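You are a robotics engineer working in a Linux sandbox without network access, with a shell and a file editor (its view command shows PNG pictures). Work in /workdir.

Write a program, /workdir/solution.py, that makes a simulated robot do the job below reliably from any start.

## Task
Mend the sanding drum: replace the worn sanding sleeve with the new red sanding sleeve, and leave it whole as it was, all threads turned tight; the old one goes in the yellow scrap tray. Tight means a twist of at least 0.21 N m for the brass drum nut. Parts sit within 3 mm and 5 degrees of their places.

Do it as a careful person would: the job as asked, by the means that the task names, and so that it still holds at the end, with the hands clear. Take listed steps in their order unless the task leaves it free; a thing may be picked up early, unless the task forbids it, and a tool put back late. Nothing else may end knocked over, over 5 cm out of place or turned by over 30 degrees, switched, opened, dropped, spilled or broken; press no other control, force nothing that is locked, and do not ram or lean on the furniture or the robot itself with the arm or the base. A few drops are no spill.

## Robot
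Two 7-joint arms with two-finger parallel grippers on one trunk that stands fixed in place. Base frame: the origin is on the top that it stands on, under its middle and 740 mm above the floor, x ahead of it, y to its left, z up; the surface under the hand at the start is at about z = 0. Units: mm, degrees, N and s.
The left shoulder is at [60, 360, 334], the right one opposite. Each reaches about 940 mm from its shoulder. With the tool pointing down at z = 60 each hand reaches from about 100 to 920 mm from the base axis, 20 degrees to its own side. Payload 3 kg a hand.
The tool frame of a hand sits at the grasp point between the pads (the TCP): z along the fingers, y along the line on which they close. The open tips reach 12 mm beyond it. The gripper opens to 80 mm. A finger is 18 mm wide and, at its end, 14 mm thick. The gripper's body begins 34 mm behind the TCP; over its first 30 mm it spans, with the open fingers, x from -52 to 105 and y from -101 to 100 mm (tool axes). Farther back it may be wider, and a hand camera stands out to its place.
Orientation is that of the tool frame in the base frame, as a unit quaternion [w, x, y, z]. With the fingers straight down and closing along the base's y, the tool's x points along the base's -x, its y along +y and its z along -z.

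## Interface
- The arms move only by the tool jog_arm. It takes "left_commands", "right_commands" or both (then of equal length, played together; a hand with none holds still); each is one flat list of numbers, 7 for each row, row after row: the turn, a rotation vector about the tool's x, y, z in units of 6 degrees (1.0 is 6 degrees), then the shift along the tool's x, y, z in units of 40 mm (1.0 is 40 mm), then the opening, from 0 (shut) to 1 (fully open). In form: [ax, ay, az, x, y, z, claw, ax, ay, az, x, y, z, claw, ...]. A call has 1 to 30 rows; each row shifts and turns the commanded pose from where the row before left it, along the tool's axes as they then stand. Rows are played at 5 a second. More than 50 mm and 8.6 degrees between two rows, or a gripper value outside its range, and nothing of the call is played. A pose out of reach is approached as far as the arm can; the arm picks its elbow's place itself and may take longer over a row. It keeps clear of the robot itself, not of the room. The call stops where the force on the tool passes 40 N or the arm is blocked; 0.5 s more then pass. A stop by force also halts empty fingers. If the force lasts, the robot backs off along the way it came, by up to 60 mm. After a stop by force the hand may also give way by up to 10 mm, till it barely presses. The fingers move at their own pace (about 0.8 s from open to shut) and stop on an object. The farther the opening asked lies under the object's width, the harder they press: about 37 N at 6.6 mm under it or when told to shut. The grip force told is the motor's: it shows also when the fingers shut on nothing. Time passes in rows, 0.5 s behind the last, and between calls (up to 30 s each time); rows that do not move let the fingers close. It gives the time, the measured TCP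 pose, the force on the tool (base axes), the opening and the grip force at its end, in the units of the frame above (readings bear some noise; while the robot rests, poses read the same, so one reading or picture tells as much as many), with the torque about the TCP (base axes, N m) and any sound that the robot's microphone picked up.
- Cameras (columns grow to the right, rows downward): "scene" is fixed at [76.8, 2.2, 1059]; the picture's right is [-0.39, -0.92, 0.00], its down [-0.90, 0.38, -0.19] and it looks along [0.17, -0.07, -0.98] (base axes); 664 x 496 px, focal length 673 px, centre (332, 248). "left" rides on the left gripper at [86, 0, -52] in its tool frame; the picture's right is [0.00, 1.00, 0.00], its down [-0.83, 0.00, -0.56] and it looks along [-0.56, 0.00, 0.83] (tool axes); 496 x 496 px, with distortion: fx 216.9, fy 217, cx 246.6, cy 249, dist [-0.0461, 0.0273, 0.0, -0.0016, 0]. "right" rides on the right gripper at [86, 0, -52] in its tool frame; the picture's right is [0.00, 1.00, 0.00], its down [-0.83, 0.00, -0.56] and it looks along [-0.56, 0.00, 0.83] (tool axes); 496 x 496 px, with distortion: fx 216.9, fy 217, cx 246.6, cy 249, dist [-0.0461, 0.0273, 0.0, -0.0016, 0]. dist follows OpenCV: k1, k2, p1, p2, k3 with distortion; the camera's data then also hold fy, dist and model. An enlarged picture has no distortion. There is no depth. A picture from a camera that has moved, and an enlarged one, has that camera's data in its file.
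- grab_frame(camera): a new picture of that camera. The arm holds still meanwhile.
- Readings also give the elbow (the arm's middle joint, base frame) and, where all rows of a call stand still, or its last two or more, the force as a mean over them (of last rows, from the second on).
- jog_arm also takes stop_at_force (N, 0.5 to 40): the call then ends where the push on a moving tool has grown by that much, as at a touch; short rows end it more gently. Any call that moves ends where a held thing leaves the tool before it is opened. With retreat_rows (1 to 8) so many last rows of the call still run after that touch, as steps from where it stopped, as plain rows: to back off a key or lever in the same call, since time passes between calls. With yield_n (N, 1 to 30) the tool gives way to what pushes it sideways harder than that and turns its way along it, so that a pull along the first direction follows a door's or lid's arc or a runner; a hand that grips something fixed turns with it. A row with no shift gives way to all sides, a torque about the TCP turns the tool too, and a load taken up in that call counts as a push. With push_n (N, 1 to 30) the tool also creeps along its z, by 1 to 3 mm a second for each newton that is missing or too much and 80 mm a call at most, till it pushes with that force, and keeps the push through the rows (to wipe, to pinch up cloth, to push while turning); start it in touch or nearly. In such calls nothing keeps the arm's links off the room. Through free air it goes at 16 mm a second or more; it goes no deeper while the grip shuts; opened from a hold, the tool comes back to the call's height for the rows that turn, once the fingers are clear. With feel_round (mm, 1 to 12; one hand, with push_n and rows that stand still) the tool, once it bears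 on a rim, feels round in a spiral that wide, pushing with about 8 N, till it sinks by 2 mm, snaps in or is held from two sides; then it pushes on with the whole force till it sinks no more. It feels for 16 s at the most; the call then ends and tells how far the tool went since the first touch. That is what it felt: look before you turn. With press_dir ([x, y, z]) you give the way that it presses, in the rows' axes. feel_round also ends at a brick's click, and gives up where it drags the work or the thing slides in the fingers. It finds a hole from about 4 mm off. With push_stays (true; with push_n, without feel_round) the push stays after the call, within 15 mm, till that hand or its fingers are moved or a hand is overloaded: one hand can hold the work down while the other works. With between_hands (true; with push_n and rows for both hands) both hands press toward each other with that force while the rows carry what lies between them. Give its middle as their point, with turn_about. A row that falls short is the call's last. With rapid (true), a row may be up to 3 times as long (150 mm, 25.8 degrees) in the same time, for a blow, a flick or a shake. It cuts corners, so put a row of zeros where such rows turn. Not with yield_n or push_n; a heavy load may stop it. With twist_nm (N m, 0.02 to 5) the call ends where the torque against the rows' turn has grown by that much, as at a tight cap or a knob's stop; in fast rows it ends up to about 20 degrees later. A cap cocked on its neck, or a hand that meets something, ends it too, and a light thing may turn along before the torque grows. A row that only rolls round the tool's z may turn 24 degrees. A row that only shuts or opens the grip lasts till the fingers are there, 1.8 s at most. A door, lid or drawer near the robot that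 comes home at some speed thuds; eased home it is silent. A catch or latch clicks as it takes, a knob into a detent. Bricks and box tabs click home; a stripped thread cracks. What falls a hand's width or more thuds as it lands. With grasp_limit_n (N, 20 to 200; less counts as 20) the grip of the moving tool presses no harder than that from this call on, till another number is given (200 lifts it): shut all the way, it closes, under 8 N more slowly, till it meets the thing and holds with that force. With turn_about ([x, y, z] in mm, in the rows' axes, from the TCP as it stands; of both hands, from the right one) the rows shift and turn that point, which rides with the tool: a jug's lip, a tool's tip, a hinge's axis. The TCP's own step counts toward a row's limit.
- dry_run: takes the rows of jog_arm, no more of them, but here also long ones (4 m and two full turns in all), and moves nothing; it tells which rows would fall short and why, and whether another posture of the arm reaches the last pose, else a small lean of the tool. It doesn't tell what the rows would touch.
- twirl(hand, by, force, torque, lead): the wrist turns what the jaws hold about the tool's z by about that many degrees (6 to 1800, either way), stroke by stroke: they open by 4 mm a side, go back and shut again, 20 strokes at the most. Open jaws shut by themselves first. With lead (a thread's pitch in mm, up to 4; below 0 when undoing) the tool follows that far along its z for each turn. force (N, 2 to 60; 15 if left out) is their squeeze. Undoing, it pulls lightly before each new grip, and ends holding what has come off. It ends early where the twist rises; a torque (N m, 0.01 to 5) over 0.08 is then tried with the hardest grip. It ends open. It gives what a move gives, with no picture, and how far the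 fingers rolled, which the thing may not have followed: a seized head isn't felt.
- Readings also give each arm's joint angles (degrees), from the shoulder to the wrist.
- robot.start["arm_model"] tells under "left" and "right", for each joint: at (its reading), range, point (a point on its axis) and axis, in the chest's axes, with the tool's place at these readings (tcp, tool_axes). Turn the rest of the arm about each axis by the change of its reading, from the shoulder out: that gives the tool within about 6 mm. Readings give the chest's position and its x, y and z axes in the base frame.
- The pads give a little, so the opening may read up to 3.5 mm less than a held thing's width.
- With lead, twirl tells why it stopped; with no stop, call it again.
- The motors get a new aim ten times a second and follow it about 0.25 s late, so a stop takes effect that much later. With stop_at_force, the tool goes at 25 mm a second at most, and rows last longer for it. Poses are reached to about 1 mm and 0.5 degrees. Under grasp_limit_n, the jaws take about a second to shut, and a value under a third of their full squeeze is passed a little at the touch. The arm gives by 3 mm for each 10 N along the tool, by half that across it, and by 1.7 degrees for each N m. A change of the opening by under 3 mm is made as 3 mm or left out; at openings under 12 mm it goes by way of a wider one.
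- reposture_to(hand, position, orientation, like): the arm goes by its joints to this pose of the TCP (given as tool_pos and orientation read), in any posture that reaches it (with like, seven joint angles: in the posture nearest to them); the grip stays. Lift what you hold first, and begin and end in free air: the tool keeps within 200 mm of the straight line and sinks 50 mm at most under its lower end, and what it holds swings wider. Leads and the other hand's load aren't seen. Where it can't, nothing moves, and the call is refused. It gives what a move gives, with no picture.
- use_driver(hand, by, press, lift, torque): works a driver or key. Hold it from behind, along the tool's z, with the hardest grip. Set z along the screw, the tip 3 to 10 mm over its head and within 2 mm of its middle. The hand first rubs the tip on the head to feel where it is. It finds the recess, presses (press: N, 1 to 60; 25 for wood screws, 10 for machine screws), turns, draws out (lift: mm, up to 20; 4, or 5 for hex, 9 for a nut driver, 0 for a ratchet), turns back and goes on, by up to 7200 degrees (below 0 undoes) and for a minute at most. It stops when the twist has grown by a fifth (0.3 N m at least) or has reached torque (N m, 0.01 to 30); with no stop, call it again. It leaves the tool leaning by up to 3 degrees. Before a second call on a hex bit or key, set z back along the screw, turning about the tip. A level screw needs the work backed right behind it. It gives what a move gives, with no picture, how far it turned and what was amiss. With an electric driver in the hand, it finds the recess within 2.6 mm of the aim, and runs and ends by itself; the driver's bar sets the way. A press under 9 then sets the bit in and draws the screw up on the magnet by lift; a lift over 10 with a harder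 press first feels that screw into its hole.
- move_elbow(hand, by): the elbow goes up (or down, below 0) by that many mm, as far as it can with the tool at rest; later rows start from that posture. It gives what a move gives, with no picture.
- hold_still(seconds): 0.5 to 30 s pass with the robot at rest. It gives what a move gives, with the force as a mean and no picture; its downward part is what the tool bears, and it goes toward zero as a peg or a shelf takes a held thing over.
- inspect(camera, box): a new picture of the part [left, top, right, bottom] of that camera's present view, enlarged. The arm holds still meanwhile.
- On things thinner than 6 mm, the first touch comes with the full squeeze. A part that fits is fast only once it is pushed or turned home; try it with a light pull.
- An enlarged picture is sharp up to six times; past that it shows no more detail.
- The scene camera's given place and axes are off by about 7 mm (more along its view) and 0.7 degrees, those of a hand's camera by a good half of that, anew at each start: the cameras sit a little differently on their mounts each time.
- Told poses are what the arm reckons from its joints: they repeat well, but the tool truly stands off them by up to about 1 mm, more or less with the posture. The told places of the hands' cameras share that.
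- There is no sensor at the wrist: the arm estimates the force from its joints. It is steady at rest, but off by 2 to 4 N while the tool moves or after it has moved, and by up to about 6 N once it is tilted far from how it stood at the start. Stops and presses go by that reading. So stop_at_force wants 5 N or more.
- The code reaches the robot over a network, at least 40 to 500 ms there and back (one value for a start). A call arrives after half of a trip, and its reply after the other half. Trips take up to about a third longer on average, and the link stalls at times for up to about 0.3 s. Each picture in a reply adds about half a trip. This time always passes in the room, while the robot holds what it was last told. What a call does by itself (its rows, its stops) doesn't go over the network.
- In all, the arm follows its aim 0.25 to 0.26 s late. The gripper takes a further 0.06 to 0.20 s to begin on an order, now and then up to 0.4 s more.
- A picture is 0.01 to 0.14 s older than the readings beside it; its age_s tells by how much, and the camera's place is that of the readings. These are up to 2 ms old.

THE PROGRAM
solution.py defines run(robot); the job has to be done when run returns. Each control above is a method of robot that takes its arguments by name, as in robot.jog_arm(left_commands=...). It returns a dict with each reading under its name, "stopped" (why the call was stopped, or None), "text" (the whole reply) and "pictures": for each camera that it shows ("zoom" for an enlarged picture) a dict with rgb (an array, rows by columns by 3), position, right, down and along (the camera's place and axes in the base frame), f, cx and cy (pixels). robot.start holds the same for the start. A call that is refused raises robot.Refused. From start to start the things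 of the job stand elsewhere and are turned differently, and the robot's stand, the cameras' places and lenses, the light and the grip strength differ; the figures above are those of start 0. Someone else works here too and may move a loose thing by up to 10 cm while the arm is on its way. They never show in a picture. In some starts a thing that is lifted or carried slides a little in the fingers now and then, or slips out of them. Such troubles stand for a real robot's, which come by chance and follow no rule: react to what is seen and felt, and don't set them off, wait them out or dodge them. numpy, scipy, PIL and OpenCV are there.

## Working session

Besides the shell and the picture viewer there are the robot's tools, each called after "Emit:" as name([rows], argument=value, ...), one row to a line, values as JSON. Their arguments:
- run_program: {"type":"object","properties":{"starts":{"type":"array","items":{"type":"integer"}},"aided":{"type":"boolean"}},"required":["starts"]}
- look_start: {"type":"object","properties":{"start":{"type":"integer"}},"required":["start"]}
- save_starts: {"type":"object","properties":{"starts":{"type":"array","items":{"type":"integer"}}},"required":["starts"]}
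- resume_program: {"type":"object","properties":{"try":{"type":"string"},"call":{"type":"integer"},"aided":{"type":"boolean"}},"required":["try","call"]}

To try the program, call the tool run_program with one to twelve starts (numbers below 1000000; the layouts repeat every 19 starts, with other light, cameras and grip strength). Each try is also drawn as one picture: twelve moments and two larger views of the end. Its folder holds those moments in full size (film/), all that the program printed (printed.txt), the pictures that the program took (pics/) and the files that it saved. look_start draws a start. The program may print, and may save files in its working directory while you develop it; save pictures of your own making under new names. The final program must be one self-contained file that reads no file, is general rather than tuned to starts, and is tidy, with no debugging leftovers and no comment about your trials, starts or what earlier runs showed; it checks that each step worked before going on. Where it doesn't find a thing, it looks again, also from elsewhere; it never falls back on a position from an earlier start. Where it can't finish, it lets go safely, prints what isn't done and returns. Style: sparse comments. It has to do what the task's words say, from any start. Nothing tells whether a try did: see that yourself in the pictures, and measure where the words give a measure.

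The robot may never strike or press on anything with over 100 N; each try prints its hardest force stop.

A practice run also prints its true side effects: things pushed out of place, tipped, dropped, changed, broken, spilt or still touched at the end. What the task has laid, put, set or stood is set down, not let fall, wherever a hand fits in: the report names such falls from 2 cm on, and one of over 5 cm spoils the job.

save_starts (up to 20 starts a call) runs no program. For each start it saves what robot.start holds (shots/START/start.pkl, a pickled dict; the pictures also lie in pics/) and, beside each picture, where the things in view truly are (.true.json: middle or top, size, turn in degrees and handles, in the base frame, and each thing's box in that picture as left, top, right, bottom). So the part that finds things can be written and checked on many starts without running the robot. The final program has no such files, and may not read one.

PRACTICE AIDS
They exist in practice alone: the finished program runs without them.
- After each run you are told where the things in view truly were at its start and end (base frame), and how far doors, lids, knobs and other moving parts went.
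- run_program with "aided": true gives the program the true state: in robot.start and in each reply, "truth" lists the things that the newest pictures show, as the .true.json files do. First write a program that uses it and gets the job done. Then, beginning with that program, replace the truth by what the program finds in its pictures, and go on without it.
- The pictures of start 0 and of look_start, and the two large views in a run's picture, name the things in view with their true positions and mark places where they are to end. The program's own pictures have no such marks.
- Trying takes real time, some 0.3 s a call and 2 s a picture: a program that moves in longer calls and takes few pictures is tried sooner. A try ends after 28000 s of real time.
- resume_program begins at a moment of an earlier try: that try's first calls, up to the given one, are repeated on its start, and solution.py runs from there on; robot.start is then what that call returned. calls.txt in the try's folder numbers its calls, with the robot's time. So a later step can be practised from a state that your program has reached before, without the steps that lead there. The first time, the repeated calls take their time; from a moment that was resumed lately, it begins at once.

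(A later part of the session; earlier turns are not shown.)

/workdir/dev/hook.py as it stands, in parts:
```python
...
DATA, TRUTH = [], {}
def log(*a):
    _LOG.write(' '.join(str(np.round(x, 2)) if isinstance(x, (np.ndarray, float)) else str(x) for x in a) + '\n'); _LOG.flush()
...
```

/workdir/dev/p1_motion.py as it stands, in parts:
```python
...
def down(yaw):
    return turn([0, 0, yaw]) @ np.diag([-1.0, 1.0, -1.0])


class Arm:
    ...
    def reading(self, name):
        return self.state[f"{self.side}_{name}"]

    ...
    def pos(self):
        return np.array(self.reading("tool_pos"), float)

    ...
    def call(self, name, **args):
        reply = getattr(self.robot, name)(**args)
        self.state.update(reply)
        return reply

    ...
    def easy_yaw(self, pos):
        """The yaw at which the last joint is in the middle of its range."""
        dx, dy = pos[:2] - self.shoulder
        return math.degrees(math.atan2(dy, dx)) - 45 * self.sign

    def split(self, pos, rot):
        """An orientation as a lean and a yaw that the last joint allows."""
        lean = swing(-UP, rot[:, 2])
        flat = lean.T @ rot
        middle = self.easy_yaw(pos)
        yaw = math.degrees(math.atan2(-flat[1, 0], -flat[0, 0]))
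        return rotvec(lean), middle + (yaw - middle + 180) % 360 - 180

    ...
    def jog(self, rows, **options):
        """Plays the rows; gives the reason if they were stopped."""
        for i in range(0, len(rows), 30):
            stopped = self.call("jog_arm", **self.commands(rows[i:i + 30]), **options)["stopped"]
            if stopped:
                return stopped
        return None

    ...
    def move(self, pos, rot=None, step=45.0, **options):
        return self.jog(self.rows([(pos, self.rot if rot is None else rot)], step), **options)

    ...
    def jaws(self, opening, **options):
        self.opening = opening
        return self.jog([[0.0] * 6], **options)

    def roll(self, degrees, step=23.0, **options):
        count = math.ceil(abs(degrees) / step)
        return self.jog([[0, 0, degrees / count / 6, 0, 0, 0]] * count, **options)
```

```bash
cd /workdir; cat > dev/lg.sh <<'EOF'
#!/bin/bash
# usage: lg.sh run pattern after
sed -E 's/ +/ /g; s/\[ /[/g; s/jog_a //' runs/$1/log.txt | grep -A${3:-20} -m1 -E "$2" | sed -E "${4:-s/ q \[[^]]*\]//}" | cut -c1-${5:-210}
EOF
chmod +x dev/lg.sh; dev/lg.sh 007_start7 "red grasp" 24 's/N\[.*O\[[^R]*//' 260; dev/lg.sh 007_start12 "red grasp" 24 's/ q .*O\[[^R]*/ /'; grep -h "grew" runs/007_*/log.txt | cut -c1-40,190-400
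cat > dev/show.py <<'EOF'
import sys, pickle, cv2, numpy as np
def load(run):
    D = pickle.load(open(f'/workdir/runs/{run}/data.pkl', 'rb'))
    for d in D:
        if d['pic']['rgb'].ndim < 3: d['pic']['rgb'] = cv2.imdecode(d['pic']['rgb'], 1)
    return D
def sheet(items, out, cols=5, size=330):
    ims = []
    for im, label in items:
        im = cv2.resize(np.ascontiguousarray(im[..., ::-1]), (size, size), interpolation=cv2.INTER_AREA)
        cv2.putText(im, label, (3, 12), 0, 0.42, (255, 0, 255), 1); ims.append(im)
    while len(ims) % cols: ims.append(np.zeros_like(ims[0]))
    cv2.imwrite(out, np.vstack([np.hstack(ims[i:i + cols]) for i in range(0, len(ims), cols)]))
if __name__ == '__main__':
    items = []
    for a in sys.argv[1:]:
        run, pat = a.split(':')
        for i, d in enumerate(load(run)):
            if (pat[0].isdigit() and str(i) in pat.split(',')) or (not pat[0].isdigit() and any(d['tag'].startswith(p) for p in pat.split(','))): items.append((d['pic']['rgb'], f"{run[4:]} {i} {d['tag']}"))
    sheet(items, '/workdir/pics/a.png', min(6, len(items)), 300 if len(items) > 6 else 496 if len(items) < 4 else 330)
EOF
python3 dev/show.py "007_start0:red l,red h,red s,red m" "007_start7:red l,red h,red s,red m" "007_start12:red l,red h,red s,red m"
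```

```text
red grasp 45 45
184 l p [174. -227. 90.1] F [0.2 0.1 -1. ] Mz -0.16 w 76.0 q [103, 33, -32, 120, 94, 52, 44] R[151, -250, 37]t0 
 pic 15 red look
185 l p [160.5 -241.1 72.4] F [-0.6 -0.2 -0.5] Mz -0.19 w 76.0 q [102, 37, -30, 117, 96, 51, 44] R[151, -250, 37]t0 
187 l {'stop_at_force': 8} p [151.8 -249.9 58.9] F [1.2 -0.3 0.2] Mz -0.21 w 76.0 q [102, 39, -29, 115, 98, 51, 44] R[151, -250, 37]t0 
188 l p [150.1 -249.8 58.8] F [0.8 -0.1 -0.5] Mz -0.23 w 76.0 q [102, 39, -28, 115, 98, 51, 44] R[151, -250, 37]t0 
188 l p [151.6 -250. 59.6] F [0.3 -0.8 -1. ] Mz -0.23 w 76.0 q [102, 39, -28, 115, 98, 51, 44] R[151, -250, 37]t0 
189 l p [150.6 -250.5 58.6] F [0.5 -1.1 -0.7] Mz -0.26 w 76.0 q [102, 39, -28, 115, 97, 51, 45] R[151, -250, 37]t0 
190 l p [150.9 -249.7 59.1] F [0.5 -1.3 -0.5] Mz -0.33 w 76.0 q [102, 39, -28, 115, 98, 50, 44] R[151, -250, 37]t0 
192 l {'grasp_limit_n': 22} p [150.9 -249.8 59.1] F [0.3 -1.1 -0.1] Mz -0.32 w 49.5 q [102, 39, -28, 115, 98, 50, 44] R[151, -250, 37]t0 
194 l p [150.8 -250. 83.6] F [-0.4 -0.9 -1. ] Mz -0.33 w 49.2 q [104, 36, -30, 117, 96, 50, 46] R[151, -250, 60]t0 
196 l p [150.7 -249.3 206. ] F [-0.7 -1.1 -1.1] Mz -0.43 w 49.2 q [108, 19, -35, 121, 81, 48, 60] R[151, -249, 182]t0 
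 pic 16 red lifted
197 l p [152.8 -248.5 206. ] F [0.2 -1. -2. ] Mz -0.54 w 49.2 q [108, 19, -35, 121, 79, 48, 59] R[153, -248, 182]t1 
 pic 17 red held
 pic 18 red stud
198 l p [152.8 -248.5 205.9] F [0.2 -1. -2.1] Mz -0.53 w 49.2 q [108, 20, -35, 121, 79, 48, 59] R[153, -248, 182]t1 
199 l p [152.8 -248.5 205.9] F [0.1 -1.1 -2.1] Mz -0.52 w 49.2 q [108, 19, -35, 121, 79, 48, 59] R[153, -248, 182]t1 
200 l p [152.8 -248.5 205.9] F [0.2 -0.9 -2. ] Mz -0.51 w 49.2 q [108, 19, -35, 121, 79, 48, 59] R[153, -248, 182]t1 
201 l p [152.8 -248.5 205.9] F [0.2 -1.1 -2.1] Mz -0.53 w 49.2 q [108, 19, -35, 121, 79, 48, 59] R[153, -248, 182]t1 
207 l {'stop_at_force': 7} p [152.2 -247.4 204.9] F [0.4 -0.2 -1.5] Mz -0.31 w 49.2 q [108, 19, -35, 121, 79, 48, 59] R[153, -247, 181]t2 
214 l {'stop_at_force': 7} p [152.2 -247.4 204.9] F [0.4 -0.3 -1.4] Mz -0.34 w 49.2 q [108, 19, -35, 121, 79, 48, 59] R[153, -247, 181]t2 
220 l {'stop_at_force': 7} p [152.2 -247.4 204.8] F [0.4 -0.3 -1.5] Mz -0.34 w 49.2 q [108, 19, -35, 121, 79, 48, 59] R[153, -247, 181]t2 
225 l {'stop_at_force': 7} p [152.2 -247.4 204.8] F [0.4 -0.2 -1.5] Mz -0.33 w 49.2 q [108, 19, -35, 121, 79, 48, 59] R[153, -247, 181]t2 
 pic 19 red mounted
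red grasp -30 -120
190 l p [163.8 -227. 94. ] F [0.9 0.5 -0.3] Mz -0.28 w 76.3 R[174, -246, 33]t21 
 pic 15 red look
191 l p [163.8 -237.2 68.8] F [0.3 -0.2 0.5] Mz -0.02 w 76.3 R[174, -246, 33]t21 
193 l {'stop_at_force': 8} p [166.8 -246.6 54.1] F [-1.1 0.2 -1. ] Mz -0.04 w 76.3 R[174, -246, 33]t21 
194 l p [166.5 -245.8 53.6] F [-1.1 1. 1.1] Mz -0.11 w 76.3 R[174, -246, 33]t21 
195 l p [166.3 -245.8 53.5] F [-1. 1. 1.2] Mz -0.11 w 76.3 R[174, -246, 33]t21 
197 l {'grasp_limit_n': 22} p [165.6 -246.3 53.8] F [1. -0.2 -0.4] Mz -0.3 w 49.9 R[174, -245, 33]t21 
198 l p [165.7 -245.9 78.5] F [-0.6 0.2 -0.5] Mz -0.01 w 49.7 R[174, -245, 58]t21 
200 l p [166.9 -245.5 205.1] F [-0.5 0.9 -2.6] Mz -0.17 w 49.7 R[175, -244, 184]t21 
 pic 16 red lifted
203 l p [319.8 -32.9 198.8] F [0.4 -1. 0.3] Mz -0.2 w 49.7 R[320, -32, 176]t0 
 pic 17 red held
 pic 18 red stud
204 l p [320.2 -31.5 194.4] F [-0.4 -1.5 -0.5] Mz -0.09 w 49.7 R[320, -30, 172]t0 
205 l p [319.5 -32.8 195.4] F [0.5 -0.3 0.5] Mz -0.22 w 49.7 R[320, -32, 173]t1 
206 l p [320.5 -31.6 194.4] F [-0.3 0.3 0.3] Mz -0.12 w 49.7 R[320, -30, 172]t0 
207 l p [320. -31.5 195.4] F [0.2 0.5 -0.1] Mz -0.19 w 49.7 R[320, -30, 173]t0 
212 l {'stop_at_force': 7} p [320. -31.8 155.3] F [-0.9 -0.4 -0.7] Mz -0.15 w 52.4 R[320, -31, 133]t2 stopped in row 22 (left hand): the force on the tool changed by as much as was asked; the commanded pose now
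 pic 19 red mounted
213 l p [319.9 -31.7 155.3] F [-0.5 -0.2 -0.8] Mz -0.19 w 75.9 R[320, -33, 85]t0 
214 l p [320. -32. 225.8] F [-1.1 -0.7 -1.2] Mz -0.02 w 75.9 R[320, -33, 85]t0 
 pic 20 red seated
220 l p [243.6 -290.1 72.9] F [-0.5 0.8 -1.8] Mz -0.04 w 41.8 R[320, -33, 85]t0 
 pic 21 washer2 look
302 l jog_a {'twist_nm': 0.2} p [315.9 - stopped in row 4 (left hand): the torque grew by the amount asked; the commanded pose is now the measured one
270 l jog_a {'twist_nm': 0.2} p [320.  -t0 stopped in row 5 (left hand): the torque grew by the amount asked; the commanded pose is now the measured one
281 l jog_a {'twist_nm': 0.2} p [283.  -7]t0 stopped in row 9 (left hand): the torque grew by the amount asked; the commanded pose is now the measured one
```

View /workdir/pics/a.png

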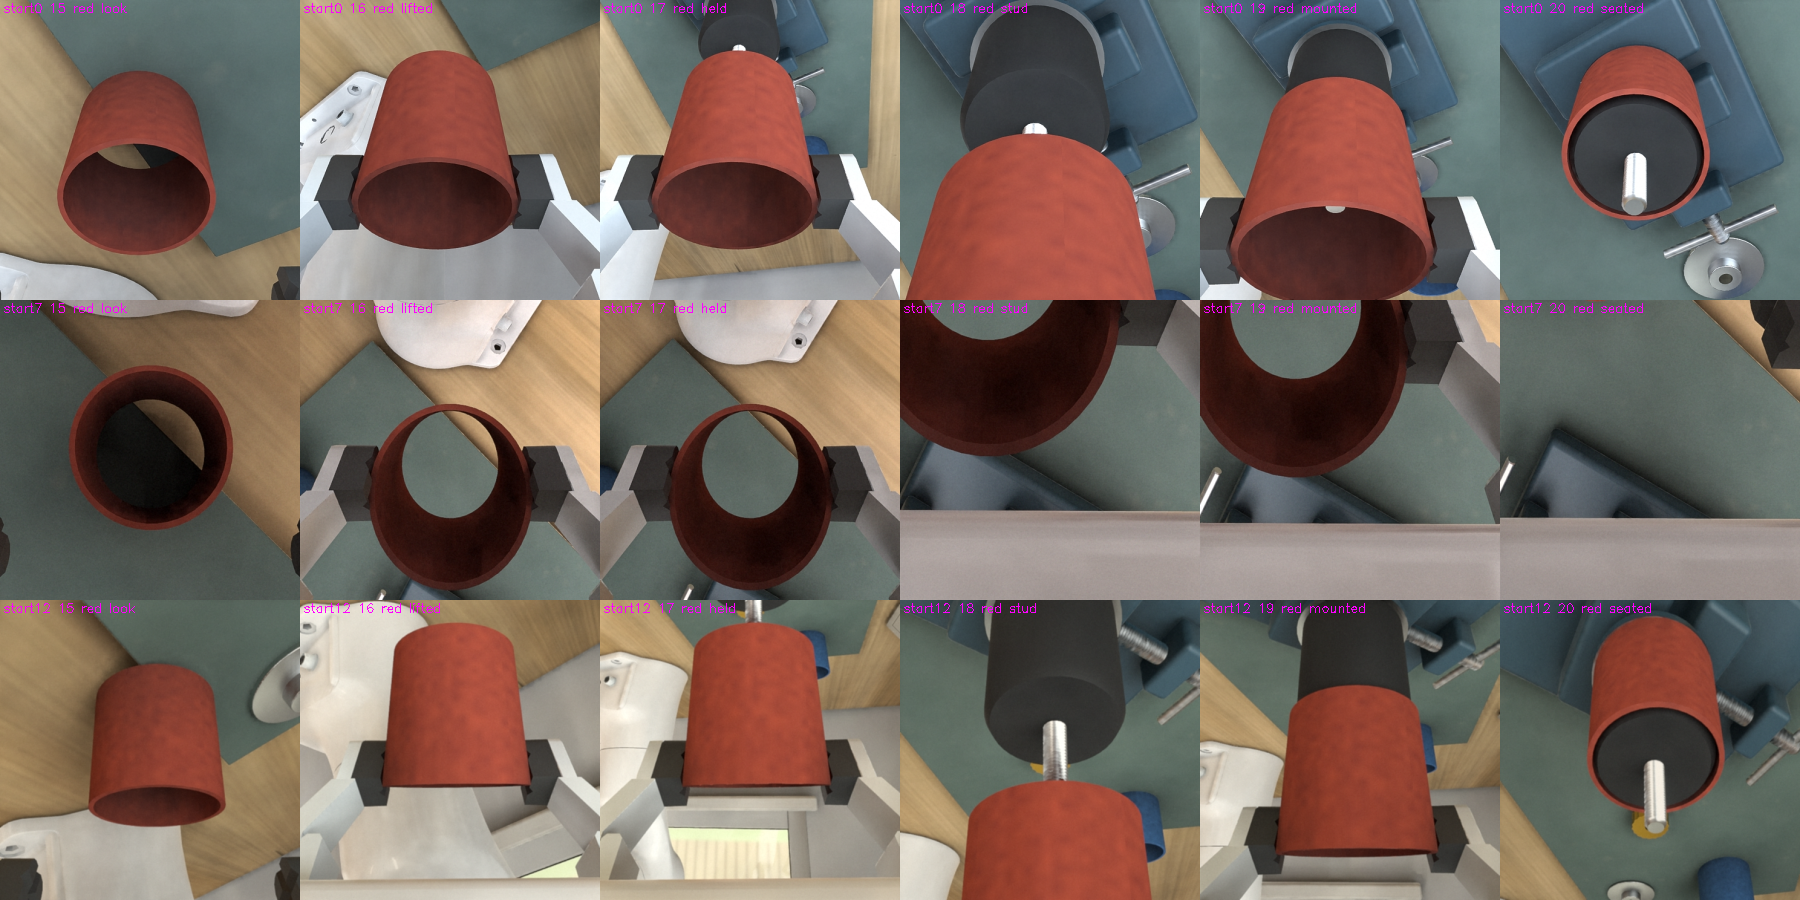

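```bash
cd /workdir; awk '$2>205 && $2<220 || $2>296 && $2<303' runs/007_start0/calls.txt | tr '\n' ';'
cat > dev/e7.py <<'EOF'
def run(robot):
    st = dict(robot.start); st.setdefault('arm_model', {'left': {'point': [[60, 360, 0]]}, 'right': {'point': [[60, -360, 0]]}})
    A = Arm(robot, 'left', st); A.opening = 76
    A.call('hold_still', seconds=0.5)
    def at(z): return np.array([316, -39, z], float)
    def ff(): log('   finger force', A.reading('finger_force'))
    A.jaws(52.5); A.call('hold_still', seconds=1); ff()
    A.move(np.array([*A.pos[:2], 205]), step=20); ff()
    rot = down(A.easy_yaw(at(0)))
    A.move(at(200), rot)
    for i in range(6):
        A.jog([[0, 0, 0, 0.0005, 0, 0]])
    for i in range(4):
        A.jog([[0, 0, 0, 0, 0, 0.025]])
    A.move(at(165), rot, step=4, stop_at_force=7); ff()
    for z in (158, 154, 150, 140, 130, 120, 110):
        A.move(at(z), rot, step=2, stop_at_force=12); ff()
    A.jaws(76); A.move(A.pos + [0, 0, 70])
    # washer and nut by truth
    for p, z, w in ((np.array([342.6, -181, 27.8]), 127, 20), (np.array([358, 88, 25.]), 140, 30)):
        A.opening = w + 20
        A.move(np.array([*p[:2], 180]), down(-80)); A.move(p + [0, 0, 15]); A.move(p, step=3, stop_at_force=8); A.jaws(0, grasp_limit_n=200)
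        A.move(np.array([*p[:2], 180])); A.move(at(165), rot); A.move(at(z), rot, step=2, stop_at_force=7)
        if w == 20: A.jaws(40); A.move(at(180))
    for k in range(5):
        A.call('twirl', hand='left', by=720, force=20, torque=0.3, lead=1.25)
        log(A.state['text'][-260:])
        if 'stopped' in A.state['text']: break
EOF
cat dev/p1_motion.py dev/p3_plan.py dev/e7.py dev/hook.py > solution.py
```

```text
112 207.4 s jog_arm;113 207.8 s inspect;114 209.1 s jog_arm;115 211.0 s jog_arm;116 212.1 s jog_arm;117 213.2 s jog_arm;118 214.3 s jog_arm;119 215.4 s jog_arm;120 217.8 s jog_arm;121 219.6 s jog_arm;173 296.1 s jog_arm;174 299.2 s jog_arm;175 299.6 s inspect;176 301.6 s jog_arm;
```

Emit:
resume_program(try="007_start0", call=119, aided=true)

```text
start 0: the program ran to its end; ended at 461 s after 45 calls; force stops 0; side effects: none; picture: runs/008_start0/film.png
truly, at the start (base frame, mm): sanding drum middle [319.0, -49.0, 77.0], turned -74.0 degrees; new red sanding sleeve middle [198.0, -227.0, 37.0], turned 91.0 degrees; drum washer middle [316.0, -39.0, 117.0], turned -74.0 degrees; brass drum nut middle [316.0, -39.0, 131.0], turned -74.0 degrees; worn sanding sleeve middle [316.0, -39.0, 85.0], turned -74.0 degrees; yellow scrap tray top [310.0, 205.0, 16.0], turned -90.0 degrees; sanding drum leaflet middle [581.0, 60.0, 133.0], turned -83.0 degrees; blue sanding sleeve middle [350.0, -270.0, 37.0], turned -90.0 degrees; yellow scrap tray middle [310.0, 205.0, 27.0], turned -90.0 degrees
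truly, at the end (base frame, mm): sanding drum middle [319.0, -49.0, 77.0], turned -74.0 degrees; new red sanding sleeve middle [316.0, -38.0, 85.0], turned 110.0 degrees; drum washer middle [316.0, -39.0, 117.0], turned -79.0 degrees; sanding drum board middle [310.0, -20.0, 6.0], turned -90.0 degrees; blue sanding sleeve middle [350.0, -270.0, 37.0], turned -90.0 degrees; yellow scrap tray middle [310.0, 205.0, 27.0], turned -90.0 degrees; sanding drum leaflet middle [581.0, 60.0, 133.0], turned -83.0 degrees
```

```bash
cd /workdir; sed -E 's/ +/ /g; s/\[ /[/g; s/jog_a //; s/ q \[[^]]*\]//; s/W\[[^O]*O\[[^R]*//' runs/008_start0/log.txt | cut -c1-250
```

```text
217 l hold_ {'seconds': 0.5} p [198. -227.3 58.1] F [0.6 1.9 -0.3] Mz 0.08 w 76.0 N[358, 88, 21]t0 R[198, -227, 37]t0 
219 l p [198.5 -226.7 58.6] F [0.5 1.6 -0.5] Mz 0.07 w 51.6 N[358, 88, 21]t0 R[198, -227, 37]t0 
221 l hold_ {'seconds': 1} p [198.5 -226.7 58.6] F [0.4 1.7 -0.4] Mz 0.07 w 51.6 N[358, 88, 21]t0 R[198, -227, 37]t0 
 finger force 6.0
223 l p [197.8 -226.8 205.2] F [-0.2 0.1 -1.1] Mz 0.11 w 51.6 N[358, 88, 21]t0 R[198, -227, 184]t0 
 finger force 5.7
225 l p [317. -38.5 199.6] F [-0.7 -0.8 -0.2] Mz 0.09 w 51.6 N[358, 88, 21]t0 R[317, -39, 178]t0 
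226 l p [316.9 -39.5 199.7] F [-0.4 -0.9 -0.2] Mz 0.1 w 51.6 N[358, 88, 21]t0 R[317, -40, 178]t0 
227 l p [316.9 -39.5 199.7] F [-0.3 -0.9 -0.1] Mz 0.1 w 51.6 N[358, 88, 21]t0 R[317, -40, 179]t0 
228 l p [316.9 -39.5 199.7] F [-0.4 -1. -0.1] Mz 0.1 w 51.6 N[358, 88, 21]t0 R[317, -40, 179]t0 
229 l p [316.9 -39.5 199.7] F [-0.4 -0.9 0. ] Mz 0.1 w 51.6 N[358, 88, 21]t0 R[317, -40, 179]t0 
230 l p [316.9 -39.4 199.7] F [-0.6 -1. -0.1] Mz 0.1 w 51.6 N[358, 88, 21]t0 R[317, -40, 178]t0 
232 l p [316.9 -39.5 199.7] F [-0.2 -1. 0. ] Mz 0.09 w 51.6 N[358, 88, 21]t0 R[317, -40, 179]t0 
233 l p [316.7 -39.4 198.5] F [0. -1.1 -0.2] Mz 0.16 w 51.6 N[358, 88, 21]t0 R[317, -40, 177]t0 
234 l p [316.7 -39.2 197.2] F [-0.1 -1.2 -0.6] Mz 0.18 w 51.6 N[358, 88, 21]t0 R[317, -40, 176]t0 
235 l p [316.7 -39.5 196.3] F [0.6 -1.2 -0.4] Mz 0.17 w 51.6 N[358, 88, 21]t0 R[317, -40, 175]t0 
236 l p [316.5 -39.4 195.4] F [0.5 -1.4 -0.6] Mz 0.18 w 51.6 N[358, 88, 21]t0 R[317, -40, 174]t0 
238 l {'stop_at_force': 7} p [316.3 -39.3 165. ] F [-0.6 0.4 -0.6] Mz 0.09 w 51.6 N[358, 88, 21]t0 R[316, -40, 144]t0 
 finger force 6.1
240 l {'stop_at_force': 12} p [316. -39.3 158.7] F [-0.7 0.1 -0.9] Mz 0.08 w 51.6 N[358, 88, 21]t0 R[316, -40, 137]t0 
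 finger force 6.1
242 l {'stop_at_force': 12} p [316.1 -38.7 153.8] F [-0.5 0. -0.8] Mz 0.08 w 51.6 N[358, 88, 21]t0 R[316, -39, 132]t0 
 finger force 6.2
243 l {'stop_at_force': 12} p [316.2 -38.9 150.1] F [0. 0.2 -0.5] Mz 0.1 w 51.6 N[358, 88, 21]t0 R[316, -39, 129]t1 
 finger force 6.0
245 l {'stop_at_force': 12} p [316.1 -38.8 139.2] F [-1.2 0.7 -1.3] Mz 0.13 w 51.6 N[358, 88, 21]t0 R[316, -39, 118]t1 
 finger force 5.5
247 l {'stop_at_force': 12} p [316.1 -38.9 130.9] F [-1.4 1.5 -0.3] Mz 0.17 w 51.6 N[358, 88, 21]t0 R[316, -39, 110]t2 
 finger force 5.7
249 l {'stop_at_force': 12} p [316. -39. 119.8] F [-1.5 0.5 -0.9] Mz 0.06 w 51.6 N[358, 88, 21]t0 R[316, -39, 99]t1 
 finger force 5.9
251 l {'stop_at_force': 12} p [316.1 -39.2 110. ] F [-1.2 1.1 1.4] Mz 0.01 w 52.5 N[358, 88, 21]t0 R[316, -39, 90]t2 
 finger force 9.4
253 l p [316.1 -39.2 110. ] F [-1.1 0.4 0.3] Mz 0.06 w 75.7 N[358, 88, 21]t0 R[317, -38, 85]t0 
254 l p [316.1 -38.4 179.8] F [0.6 -0.1 -0.1] Mz -0.13 w 75.7 N[358, 88, 21]t0 R[317, -38, 85]t0 
256 l p [342.6 -182. 180. ] F [-1.6 0.8 -0.4] Mz 0.11 w 39.7 N[358, 88, 21]t0 R[317, -38, 85]t0 
257 l p [342.9 -181.1 43.3] F [-1.2 1.3 -0.3] Mz 0.19 w 39.7 N[358, 88, 21]t0 R[317, -38, 85]t0 
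260 l {'stop_at_force': 8} p [342.7 -180.6 28. ] F [-0.7 0.9 -0.4] Mz 0.23 w 39.7 N[358, 88, 21]t0 R[317, -38, 85]t0 
261 l {'grasp_limit_n': 200} p [342.7 -180.5 28. ] F [-0.6 0.8 -0.1] Mz 0.24 w 20.0 N[358, 88, 21]t0 R[317, -38, 85]t0 
263 l p [342.9 -181.4 179.7] F [0.6 0.5 -1.2] Mz 0.15 w 20.0 N[358, 88, 21]t0 R[317, -38, 85]t0 
265 l p [316.5 -38.7 164.6] F [-0.9 1.3 -0.6] Mz -0.02 w 20.0 N[358, 88, 21]t0 R[317, -38, 85]t0 
269 l {'stop_at_force': 7} p [316.3 -39.2 126.9] F [0.3 -0.7 -0.7] Mz 0.04 w 20.0 N[358, 88, 21]t0 R[317, -38, 85]t0 
271 l p [316.3 -39.2 126.9] F [0.3 -0.4 -1.1] Mz 0.03 w 40.0 N[358, 88, 21]t0 R[317, -38, 85]t0 
272 l p [315.6 -39. 179.5] F [-0.2 0.4 -0.4] Mz -0.05 w 40.0 N[358, 88, 21]t0 R[317, -38, 85]t0 
274 l p [358.2 87.9 180.1] F [0.3 -0.4 -1.4] Mz 0.1 w 49.9 N[358, 88, 21]t0 R[317, -38, 85]t0 
276 l p [358.9 87.8 40.7] F [0.5 1.6 -0.3] Mz 0.13 w 49.9 N[358, 88, 21]t0 R[317, -38, 85]t0 
278 l {'stop_at_force': 8} p [358.1 88.3 24.9] F [0.6 0.5 -1.4] Mz 0.23 w 49.9 N[358, 88, 21]t0 R[317, -38, 85]t0 
279 l {'grasp_limit_n': 200} p [358.1 88.3 24.9] F [0.9 0.6 -1.3] Mz 0.23 w 29.0 N[358, 88, 21]t0 R[317, -38, 85]t0 
281 l p [357.7 88.5 180. ] F [-0.9 0.8 -1.9] Mz 0.02 w 29.0 N[358, 88, 176]t0 R[317, -38, 85]t0 
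284 l p [316.4 -38.6 165.7] F [0.6 -0.1 -0.8] Mz 0.04 w 29.0 N[316, -39, 162]t1 R[317, -38, 85]t0 
287 l {'stop_at_force': 7} p [316.4 -38.2 143.5] F [-0.5 1. -0.5] Mz 0.06 w 28.7 N[316, -39, 139]t0 R[317, -38, 85]t0 stopped in row 13 (left hand): the force on the tool changed by as much as was asked; the commanded pose now lies on the row's line,
341 l twirl {'hand': 'left', 'by': 720, 'force': 20, 'torque': 0.3, 'lead': 1.25} p [316.2 -38.8 139.7] F [-1.9 0.3 -0.6] Mz 0.05 w 45.2 N[316, -39, 136]t0 R[317, -38, 85]t0 fingers rolled: 720.0|strokes: 6
 70.2
right_finger_force: 0.0
right_joint angles: [9.9, -27.2, -8.5, 135.7, -4.2, 71.2, 3.6]
right_elbow: [-8.9, -383.9, 651.9]
chest position: [-0.1, -0.1, 333.8]
chest axes: [[1.0, 0.0, 0.0], [0.0, 1.0, 0.0], [0.0, 0.0, 1.0]]
fingers rolled: 720.0
strokes: 6
395 l twirl {'hand': 'left', 'by': 720, 'force': 20, 'torque': 0.3, 'lead': 1.25} p [316.2 -39. 136.2] F [0.1 0.6 -0.6] Mz 0.06 w 44.9 N[316, -39, 134]t0 R[317, -38, 85]t0 fingers rolled: 720.0|strokes: 6
 70.2
right_finger_force: 0.1
right_joint angles: [9.9, -27.2, -8.5, 135.7, -4.2, 71.2, 3.6]
right_elbow: [-8.9, -383.9, 651.9]
chest position: [-0.1, -0.1, 333.8]
chest axes: [[1.0, 0.0, 0.0], [0.0, 1.0, 0.0], [0.0, 0.0, 1.0]]
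fingers rolled: 720.0
strokes: 6
439 l twirl {'hand': 'left', 'by': 720, 'force': 20, 'torque': 0.3, 'lead': 1.25} p [316. -38.9 133.3] F [1.6 0.1 0.5] Mz 0.11 w 44.9 N[316, -39, 131]t0 R[316, -38, 85]t0 fingers rolled: 720.0|strokes: 5
 70.2
right_finger_force: 0.0
right_joint angles: [9.9, -27.2, -8.5, 135.7, -4.2, 71.2, 3.6]
right_elbow: [-8.9, -383.9, 651.9]
chest position: [-0.1, -0.1, 333.8]
chest axes: [[1.0, 0.0, 0.0], [0.0, 1.0, 0.0], [0.0, 0.0, 1.0]]
fingers rolled: 720.0
strokes: 5
461 l twirl {'hand': 'left', 'by': 720, 'force': 20, 'torque': 0.3, 'lead': 1.25} p [316.1 -38.6 133.4] F [-0.3 -0.5 -0.1] Mz 0.07 w 44.9 N[316, -39, 131]t0 R[316, -38, 85]t0 fingers rolled: 1.0|strokes: 2|stopped: the twist at the wrist rose to the 
.2, -8.5, 135.7, -4.2, 71.2, 3.6]
right_elbow: [-8.9, -383.9, 651.9]
chest position: [-0.1, -0.1, 333.8]
chest axes: [[1.0, 0.0, 0.0], [0.0, 1.0, 0.0], [0.0, 0.0, 1.0]]
fingers rolled: 1.0
strokes: 2
stopped: the twist at the wrist rose to the torque asked for
```

```bash
cd /workdir; tail -2 runs/008_start0/calls.txt
cat > dev/e8.py <<'EOF'
def run(robot):
    st = dict(robot.start); st.setdefault('arm_model', {'left': {'point': [[60, 360, 0]]}, 'right': {'point': [[60, -360, 0]]}})
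    A = Arm(robot, 'left', st); A.opening = 45
    A.call('grab_frame', camera='left')
    def rep(t): log('#', t, 'yaw', A.split(A.pos, A.rot)[1], 'q7', A.reading('joint angles')[6], 'Mz', A.reading('moment')[2], 'ff', A.reading('finger_force'), 'nut', TRUTH['brass drum nut']['yaw'], TRUTH['brass drum nut']['foot_top_z'], [l for l in A.state['text'].split('\n') if 'sound' in l or 'stopped' in l or 'heard' in l])
    rep('start')
    for rnd, n in enumerate((3, 5, 8, 14)):
        A.jaws(0, grasp_limit_n=200); rep('shut')
        for i in range(n):
            A.roll(1.5); rep('roll')
        A.call('hold_still', seconds=0.5); rep('hold')
        A.jaws(40); rep('open')
EOF
cat dev/p1_motion.py dev/p3_plan.py dev/e8.py dev/hook.py > solution.py
```

```text
163 438.9 s twirl
164 461.2 s twirl
```

```bash
cd /workdir; ls; ls dev runs; cat dev/p1_motion.py; cat dev/p3_plan.py; cat dev/hook.py; cat dev/e8.py
```

```text
dev
pics
runs
shots
solution.py
start0
dev:
base.py
e1.py
e2.py
e3.py
e4.py
e5.py
e6.py
e7.py
e8.py
hook.py
lg.sh
mont.py
p1_motion.py
p3_plan.py
show.py

runs:
002_start0
003_start0
004_start0
005_start1
005_start10
005_start12
005_start14
005_start16
005_start3
005_start7
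005_start8
006_start0
006_start1
006_start2
006_start3
007_start0
007_start12
007_start7
008_start0
"""Replaces the worn sleeve of a sanding drum that stands in a vice."""
import math
from dataclasses import dataclass

import cv2
import numpy as np
from scipy import ndimage
from scipy.optimize import least_squares
from scipy.spatial.transform import Rotation

UP = np.array([0.0, 0.0, 1.0])

# Sizes of the kit in mm; heights are above the bench.
BOARD_Z = 12.0
TRAY_FLOOR_Z, TRAY_RIM_Z, TRAY_HALF = 16.0, 42.0, 65.0
CORE_TOP_Z, STUD_TOP_Z = 111.0, 141.0
PITCH = 1.25


class Trouble(Exception):
    """A step that did not work."""


@dataclass(frozen=True)
class Part:
    name: str
    radius: float
    height: float
    grip_width: float
    grip_depth: float  # of the TCP under the top face
    squeeze: float
    seat_z: float  # of the top face when it is on the drum


NUT = Part("nut", 15.0, 17.0, 30.0, 4.0, 200, 140.0)
WASHER = Part("washer", 27.0, 12.0, 20.0, -3.8, 200, 123.0)
WORN = Part("worn sleeve", 27.0, 50.0, 54.0, 0.0, 22, 110.0)
RED = Part("red sleeve", 27.0, 50.0, 54.0, 3.0, 22, 110.0)


@dataclass
class Pose:
    """A round part: the middle of its top face and its axis."""
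    top: np.ndarray
    axis: np.ndarray

    @property
    def tilt(self):
        return angle(self.axis, UP)

    def moved(self, pos, rot):
        return Pose(pos + rot @ self.top, rot @ self.axis)

    def seen_from(self, pos, rot):
        return Pose(rot.T @ (self.top - pos), rot.T @ self.axis)


def upright(xy, z):
    return Pose(np.array([xy[0], xy[1], z], float), UP)


def unit(v):
    return np.asarray(v, float) / np.linalg.norm(v)


def angle(a, b):
    return math.degrees(math.acos(np.clip(a @ b, -1, 1)))


def turn(degrees):
    return Rotation.from_rotvec(degrees, degrees=True).as_matrix()


def rotvec(rot):
    return Rotation.from_matrix(rot).as_rotvec(degrees=True)


def swing(a, b):
    """The shortest rotation that takes direction a to direction b."""
    normal = np.cross(a, b)
    size = np.linalg.norm(normal)
    return turn(normal / size * angle(a, b)) if size > 1e-9 else np.eye(3)


def down(yaw):
    return turn([0, 0, yaw]) @ np.diag([-1.0, 1.0, -1.0])


class Arm:
    def __init__(self, robot, side, state):
        self.robot, self.side, self.state = robot, side, state
        self.sign = 1 if side == "left" else -1
        self.shoulder = np.array(state["arm_model"][side]["point"][0][:2])
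        self.opening = 80.0

    def reading(self, name):
        return self.state[f"{self.side}_{name}"]

    @property
    def pos(self):
        return np.array(self.reading("tool_pos"), float)

    @property
    def rot(self):
        w, x, y, z = self.reading("orientation")
        return Rotation.from_quat([x, y, z, w]).as_matrix()

    @property
    def width(self):
        return self.reading("gripper_width")

    @property
    def force(self):
        return np.array(self.reading("force"), float)

    def call(self, name, **args):
        reply = getattr(self.robot, name)(**args)
        self.state.update(reply)
        return reply

    def reach(self, pos):
        return np.linalg.norm(pos[:2] - self.shoulder)

    def easy_yaw(self, pos):
        """The yaw at which the last joint is in the middle of its range."""
        dx, dy = pos[:2] - self.shoulder
        return math.degrees(math.atan2(dy, dx)) - 45 * self.sign

    def split(self, pos, rot):
        """An orientation as a lean and a yaw that the last joint allows."""
        lean = swing(-UP, rot[:, 2])
        flat = lean.T @ rot
        middle = self.easy_yaw(pos)
        yaw = math.degrees(math.atan2(-flat[1, 0], -flat[0, 0]))
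        return rotvec(lean), middle + (yaw - middle + 180) % 360 - 180

    def rows(self, poses, step=45.0, swivel=7.5):
        out = []
        pos, rot = self.pos, self.rot
        for goal, goal_rot in poses:
            origin = pos
            (lean0, yaw0), (lean1, yaw1) = self.split(pos, rot), self.split(goal, goal_rot)
            count = math.ceil(max(1, np.linalg.norm(goal - pos) / step,
                                  math.hypot(np.linalg.norm(lean1 - lean0), yaw1 - yaw0) / swivel))
            for t in np.arange(1, count + 1) / count:
                p = origin + t * (goal - origin)
                r = turn(lean0 + t * (lean1 - lean0)) @ down(yaw0 + t * (yaw1 - yaw0))
                out.append([*rotvec(rot.T @ r) / 6, *rot.T @ (p - pos) / 40])
                pos, rot = p, r
        return out

    def commands(self, rows):
        claw = min(max(self.opening / 80, 0.0), 1.0)
        return {f"{self.side}_commands": [float(v) for row in rows for v in (*row, claw)]}

    def jog(self, rows, **options):
        """Plays the rows; gives the reason if they were stopped."""
        for i in range(0, len(rows), 30):
            stopped = self.call("jog_arm", **self.commands(rows[i:i + 30]), **options)["stopped"]
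            if stopped:
                return stopped
        return None

    def can_follow(self, poses):
        rows = self.rows(poses, step=110.0, swivel=25.0)
        try:
            return "fall short" not in self.robot.dry_run(**self.commands(rows))["text"]
        except self.robot.Refused:
            return False

    def move(self, pos, rot=None, step=45.0, **options):
        return self.jog(self.rows([(pos, self.rot if rot is None else rot)], step), **options)

    def settle(self, pos, rot, within=0.35):
        for _ in range(4):
            if np.linalg.norm(self.pos - pos) < within and np.linalg.norm(rotvec(self.rot.T @ rot)) < 0.5:
                break
            self.move(pos, rot)

    def jaws(self, opening, **options):
        self.opening = opening
        return self.jog([[0.0] * 6], **options)

    def roll(self, degrees, step=23.0, **options):
        count = math.ceil(abs(degrees) / step)
        return self.jog([[0, 0, degrees / count / 6, 0, 0, 0]] * count, **options)


def box_points(x, y, z, spacing=12.0):
    axes = [np.linspace(lo, hi, math.ceil((hi - lo) / spacing) + 1) for lo, hi in (x, y, z)]
    points = np.stack(np.meshgrid(*axes), -1).reshape(-1, 3)
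    return points[((points == points.min(0)) | (points == points.max(0))).any(1)]


HAND_BODY = np.vstack([box_points((-52, 36), (-101, 101), (-110, -34), 15),
                       box_points((36, 105), (-22, 22), (-80, -34)),
                       box_points((-50, 50), (-50, 50), (-260, -110), 25)])


def hand_points(opening):
    half = opening / 2
    finger = np.vstack([box_points((-9, 9), (half, half + 14), (-10, 12), 8),
                        box_points((-10, 10), (half + 4, half + 36), (-34, -10), 8)])
    return np.vstack([finger, finger * [1, -1, 1]])


def cylinder_gap(points, pose, radius, height):
    offset = points - pose.top
    along = offset @ pose.axis
    out = np.linalg.norm(offset - along[:, None] * pose.axis, axis=1) - radius
    over = np.maximum(along, -height - along)
    return np.hypot(np.maximum(out, 0), np.maximum(over, 0)) + np.minimum(np.maximum(out, over), 0)


class Bench:
    """Where the things were last seen, and how much room they leave."""

    def __init__(self):
        self.drum = None
        self.tray = None
        self.back_x = None
        self.loose = {}

    def gap(self, points, ignore=None):
        gaps = [cylinder_gap(points, upright(self.drum, STUD_TOP_Z), 28, 141),
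                cylinder_gap(points, upright(self.drum, 56), 112, 56),
                cylinder_gap(points, upright(self.tray, TRAY_RIM_Z), 88, TRAY_RIM_Z),
                (self.back_x + 10 + 0.42 * points[:, 2] - points[:, 0]) * 0.92]
        gaps += [cylinder_gap(points, pose, part.radius, part.height)
                 for part, pose in self.loose.items() if part != ignore]
        return min(g.min() for g in gaps)

    def hand_gap(self, pos, rot, opening, ignore=None):
        body = HAND_BODY @ rot.T + pos
        fingers = hand_points(opening) @ rot.T + pos
        return min(self.gap(np.vstack([body, fingers]), ignore), body[:, 2].min() - BOARD_Z)




import pickle, builtins
_LOG = open('log.txt', 'w')
DATA, TRUTH = [], {}
def log(*a):
    _LOG.write(' '.join(str(np.round(x, 2)) if isinstance(x, (np.ndarray, float)) else str(x) for x in a) + '\n'); _LOG.flush()
def note_truth(r):
    for x in r.get('truth') or []:
        if 'centre' in x:
            old = TRUTH.get(x['name'])
            if old and old['centre'] != x['centre'] and not any(k in x['name'] for k in ('nut', 'washer', 'worn', 'red')): log('MOVED', x['name'], old['centre'], x['centre'])
            TRUTH[x['name']] = x
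def brief():
    return ' '.join(f"{k}{[int(v) for v in TRUTH[n]['centre']]}t{TRUTH[n]['tilt']}" for k, n in (('N', 'brass drum nut'), ('W', 'drum washer'), ('O', 'worn sanding sleeve'), ('R', 'new red sanding sleeve')) if n in TRUTH)
_call = Arm.call
def call(self, name, **args):
    r = _call(self, name, **args)
    note_truth(r)
    extra = {k: v for k, v in args.items() if 'commands' not in k}
    lines = [l for l in r['text'].split('\n') if not l.startswith(('left', 'right', 'chest', 'time'))]
    if name in ('inspect', 'grab_frame'):
        pic = dict(next(iter(r['pictures'].values())))
        pic['rgb'] = cv2.imencode('.png', pic['rgb'])[1]
        DATA.append(dict(side=self.side, pos=self.pos, rot=self.rot, pic=pic, truth=dict(TRUTH), width=self.width, tag=getattr(self, 'tag', ''), camera=args['camera']))
        log('   pic', len(DATA) - 1, getattr(self, 'tag', ''))
    else:
        log(f"{self.state['time']:.0f}", self.side[0], name[:5], extra or '', 'p', self.pos, 'F', self.force, 'Mz', self.reading('moment')[2], 'w', self.width, 'q', [int(v) for v in self.reading('joint angles')], brief(), '|'.join(lines)[:160])
    return r
Arm.call = call
_run = run
def run(robot):
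    note_truth(robot.start)
    try:
        _run(robot)
    finally:
        pickle.dump(DATA, open('data.pkl', 'wb'))
def run(robot):
    st = dict(robot.start); st.setdefault('arm_model', {'left': {'point': [[60, 360, 0]]}, 'right': {'point': [[60, -360, 0]]}})
    A = Arm(robot, 'left', st); A.opening = 45
    A.call('grab_frame', camera='left')
    def rep(t): log('#', t, 'yaw', A.split(A.pos, A.rot)[1], 'q7', A.reading('joint angles')[6], 'Mz', A.reading('moment')[2], 'ff', A.reading('finger_force'), 'nut', TRUTH['brass drum nut']['yaw'], TRUTH['brass drum nut']['foot_top_z'], [l for l in A.state['text'].split('\n') if 'sound' in l or 'stopped' in l or 'heard' in l])
    rep('start')
    for rnd, n in enumerate((3, 5, 8, 14)):
        A.jaws(0, grasp_limit_n=200); rep('shut')
        for i in range(n):
            A.roll(1.5); rep('roll')
        A.call('hold_still', seconds=0.5); rep('hold')
        A.jaws(40); rep('open')
```

Emit:
resume_program(try="008_start0", call=164, aided=true)

```text
start 0: the program ran to its end; ended at 513 s after 43 calls; force stops 0; side effects: none; picture: runs/009_start0/film.png
truly, at the start (base frame, mm): sanding drum middle [319.0, -49.0, 77.0], turned -74.0 degrees; new red sanding sleeve middle [198.0, -227.0, 37.0], turned 91.0 degrees; drum washer middle [316.0, -39.0, 117.0], turned -74.0 degrees; brass drum nut middle [316.0, -39.0, 131.0], turned -74.0 degrees; worn sanding sleeve middle [316.0, -39.0, 85.0], turned -74.0 degrees; yellow scrap tray top [310.0, 205.0, 16.0], turned -90.0 degrees; sanding drum leaflet middle [581.0, 60.0, 133.0], turned -83.0 degrees; blue sanding sleeve middle [350.0, -270.0, 37.0], turned -90.0 degrees; yellow scrap tray middle [310.0, 205.0, 27.0], turned -90.0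 degrees
truly, at the end (base frame, mm): sanding drum middle [319.0, -49.0, 77.0], turned -74.0 degrees; new red sanding sleeve middle [317.0, -38.0, 85.0], turned 110.0 degrees; drum washer middle [317.0, -39.0, 117.0], turned -80.0 degrees; brass drum nut middle [316.0, -38.0, 131.0], turned -170.0 degrees; sanding drum board middle [310.0, -20.0, 6.0], turned -90.0 degrees; blue sanding sleeve middle [350.0, -270.0, 37.0], turned -90.0 degrees; yellow scrap tray middle [310.0, 205.0, 27.0], turned -90.0 degrees; sanding drum leaflet middle [581.0, 60.0, 133.0], turned -83.0 degrees
```

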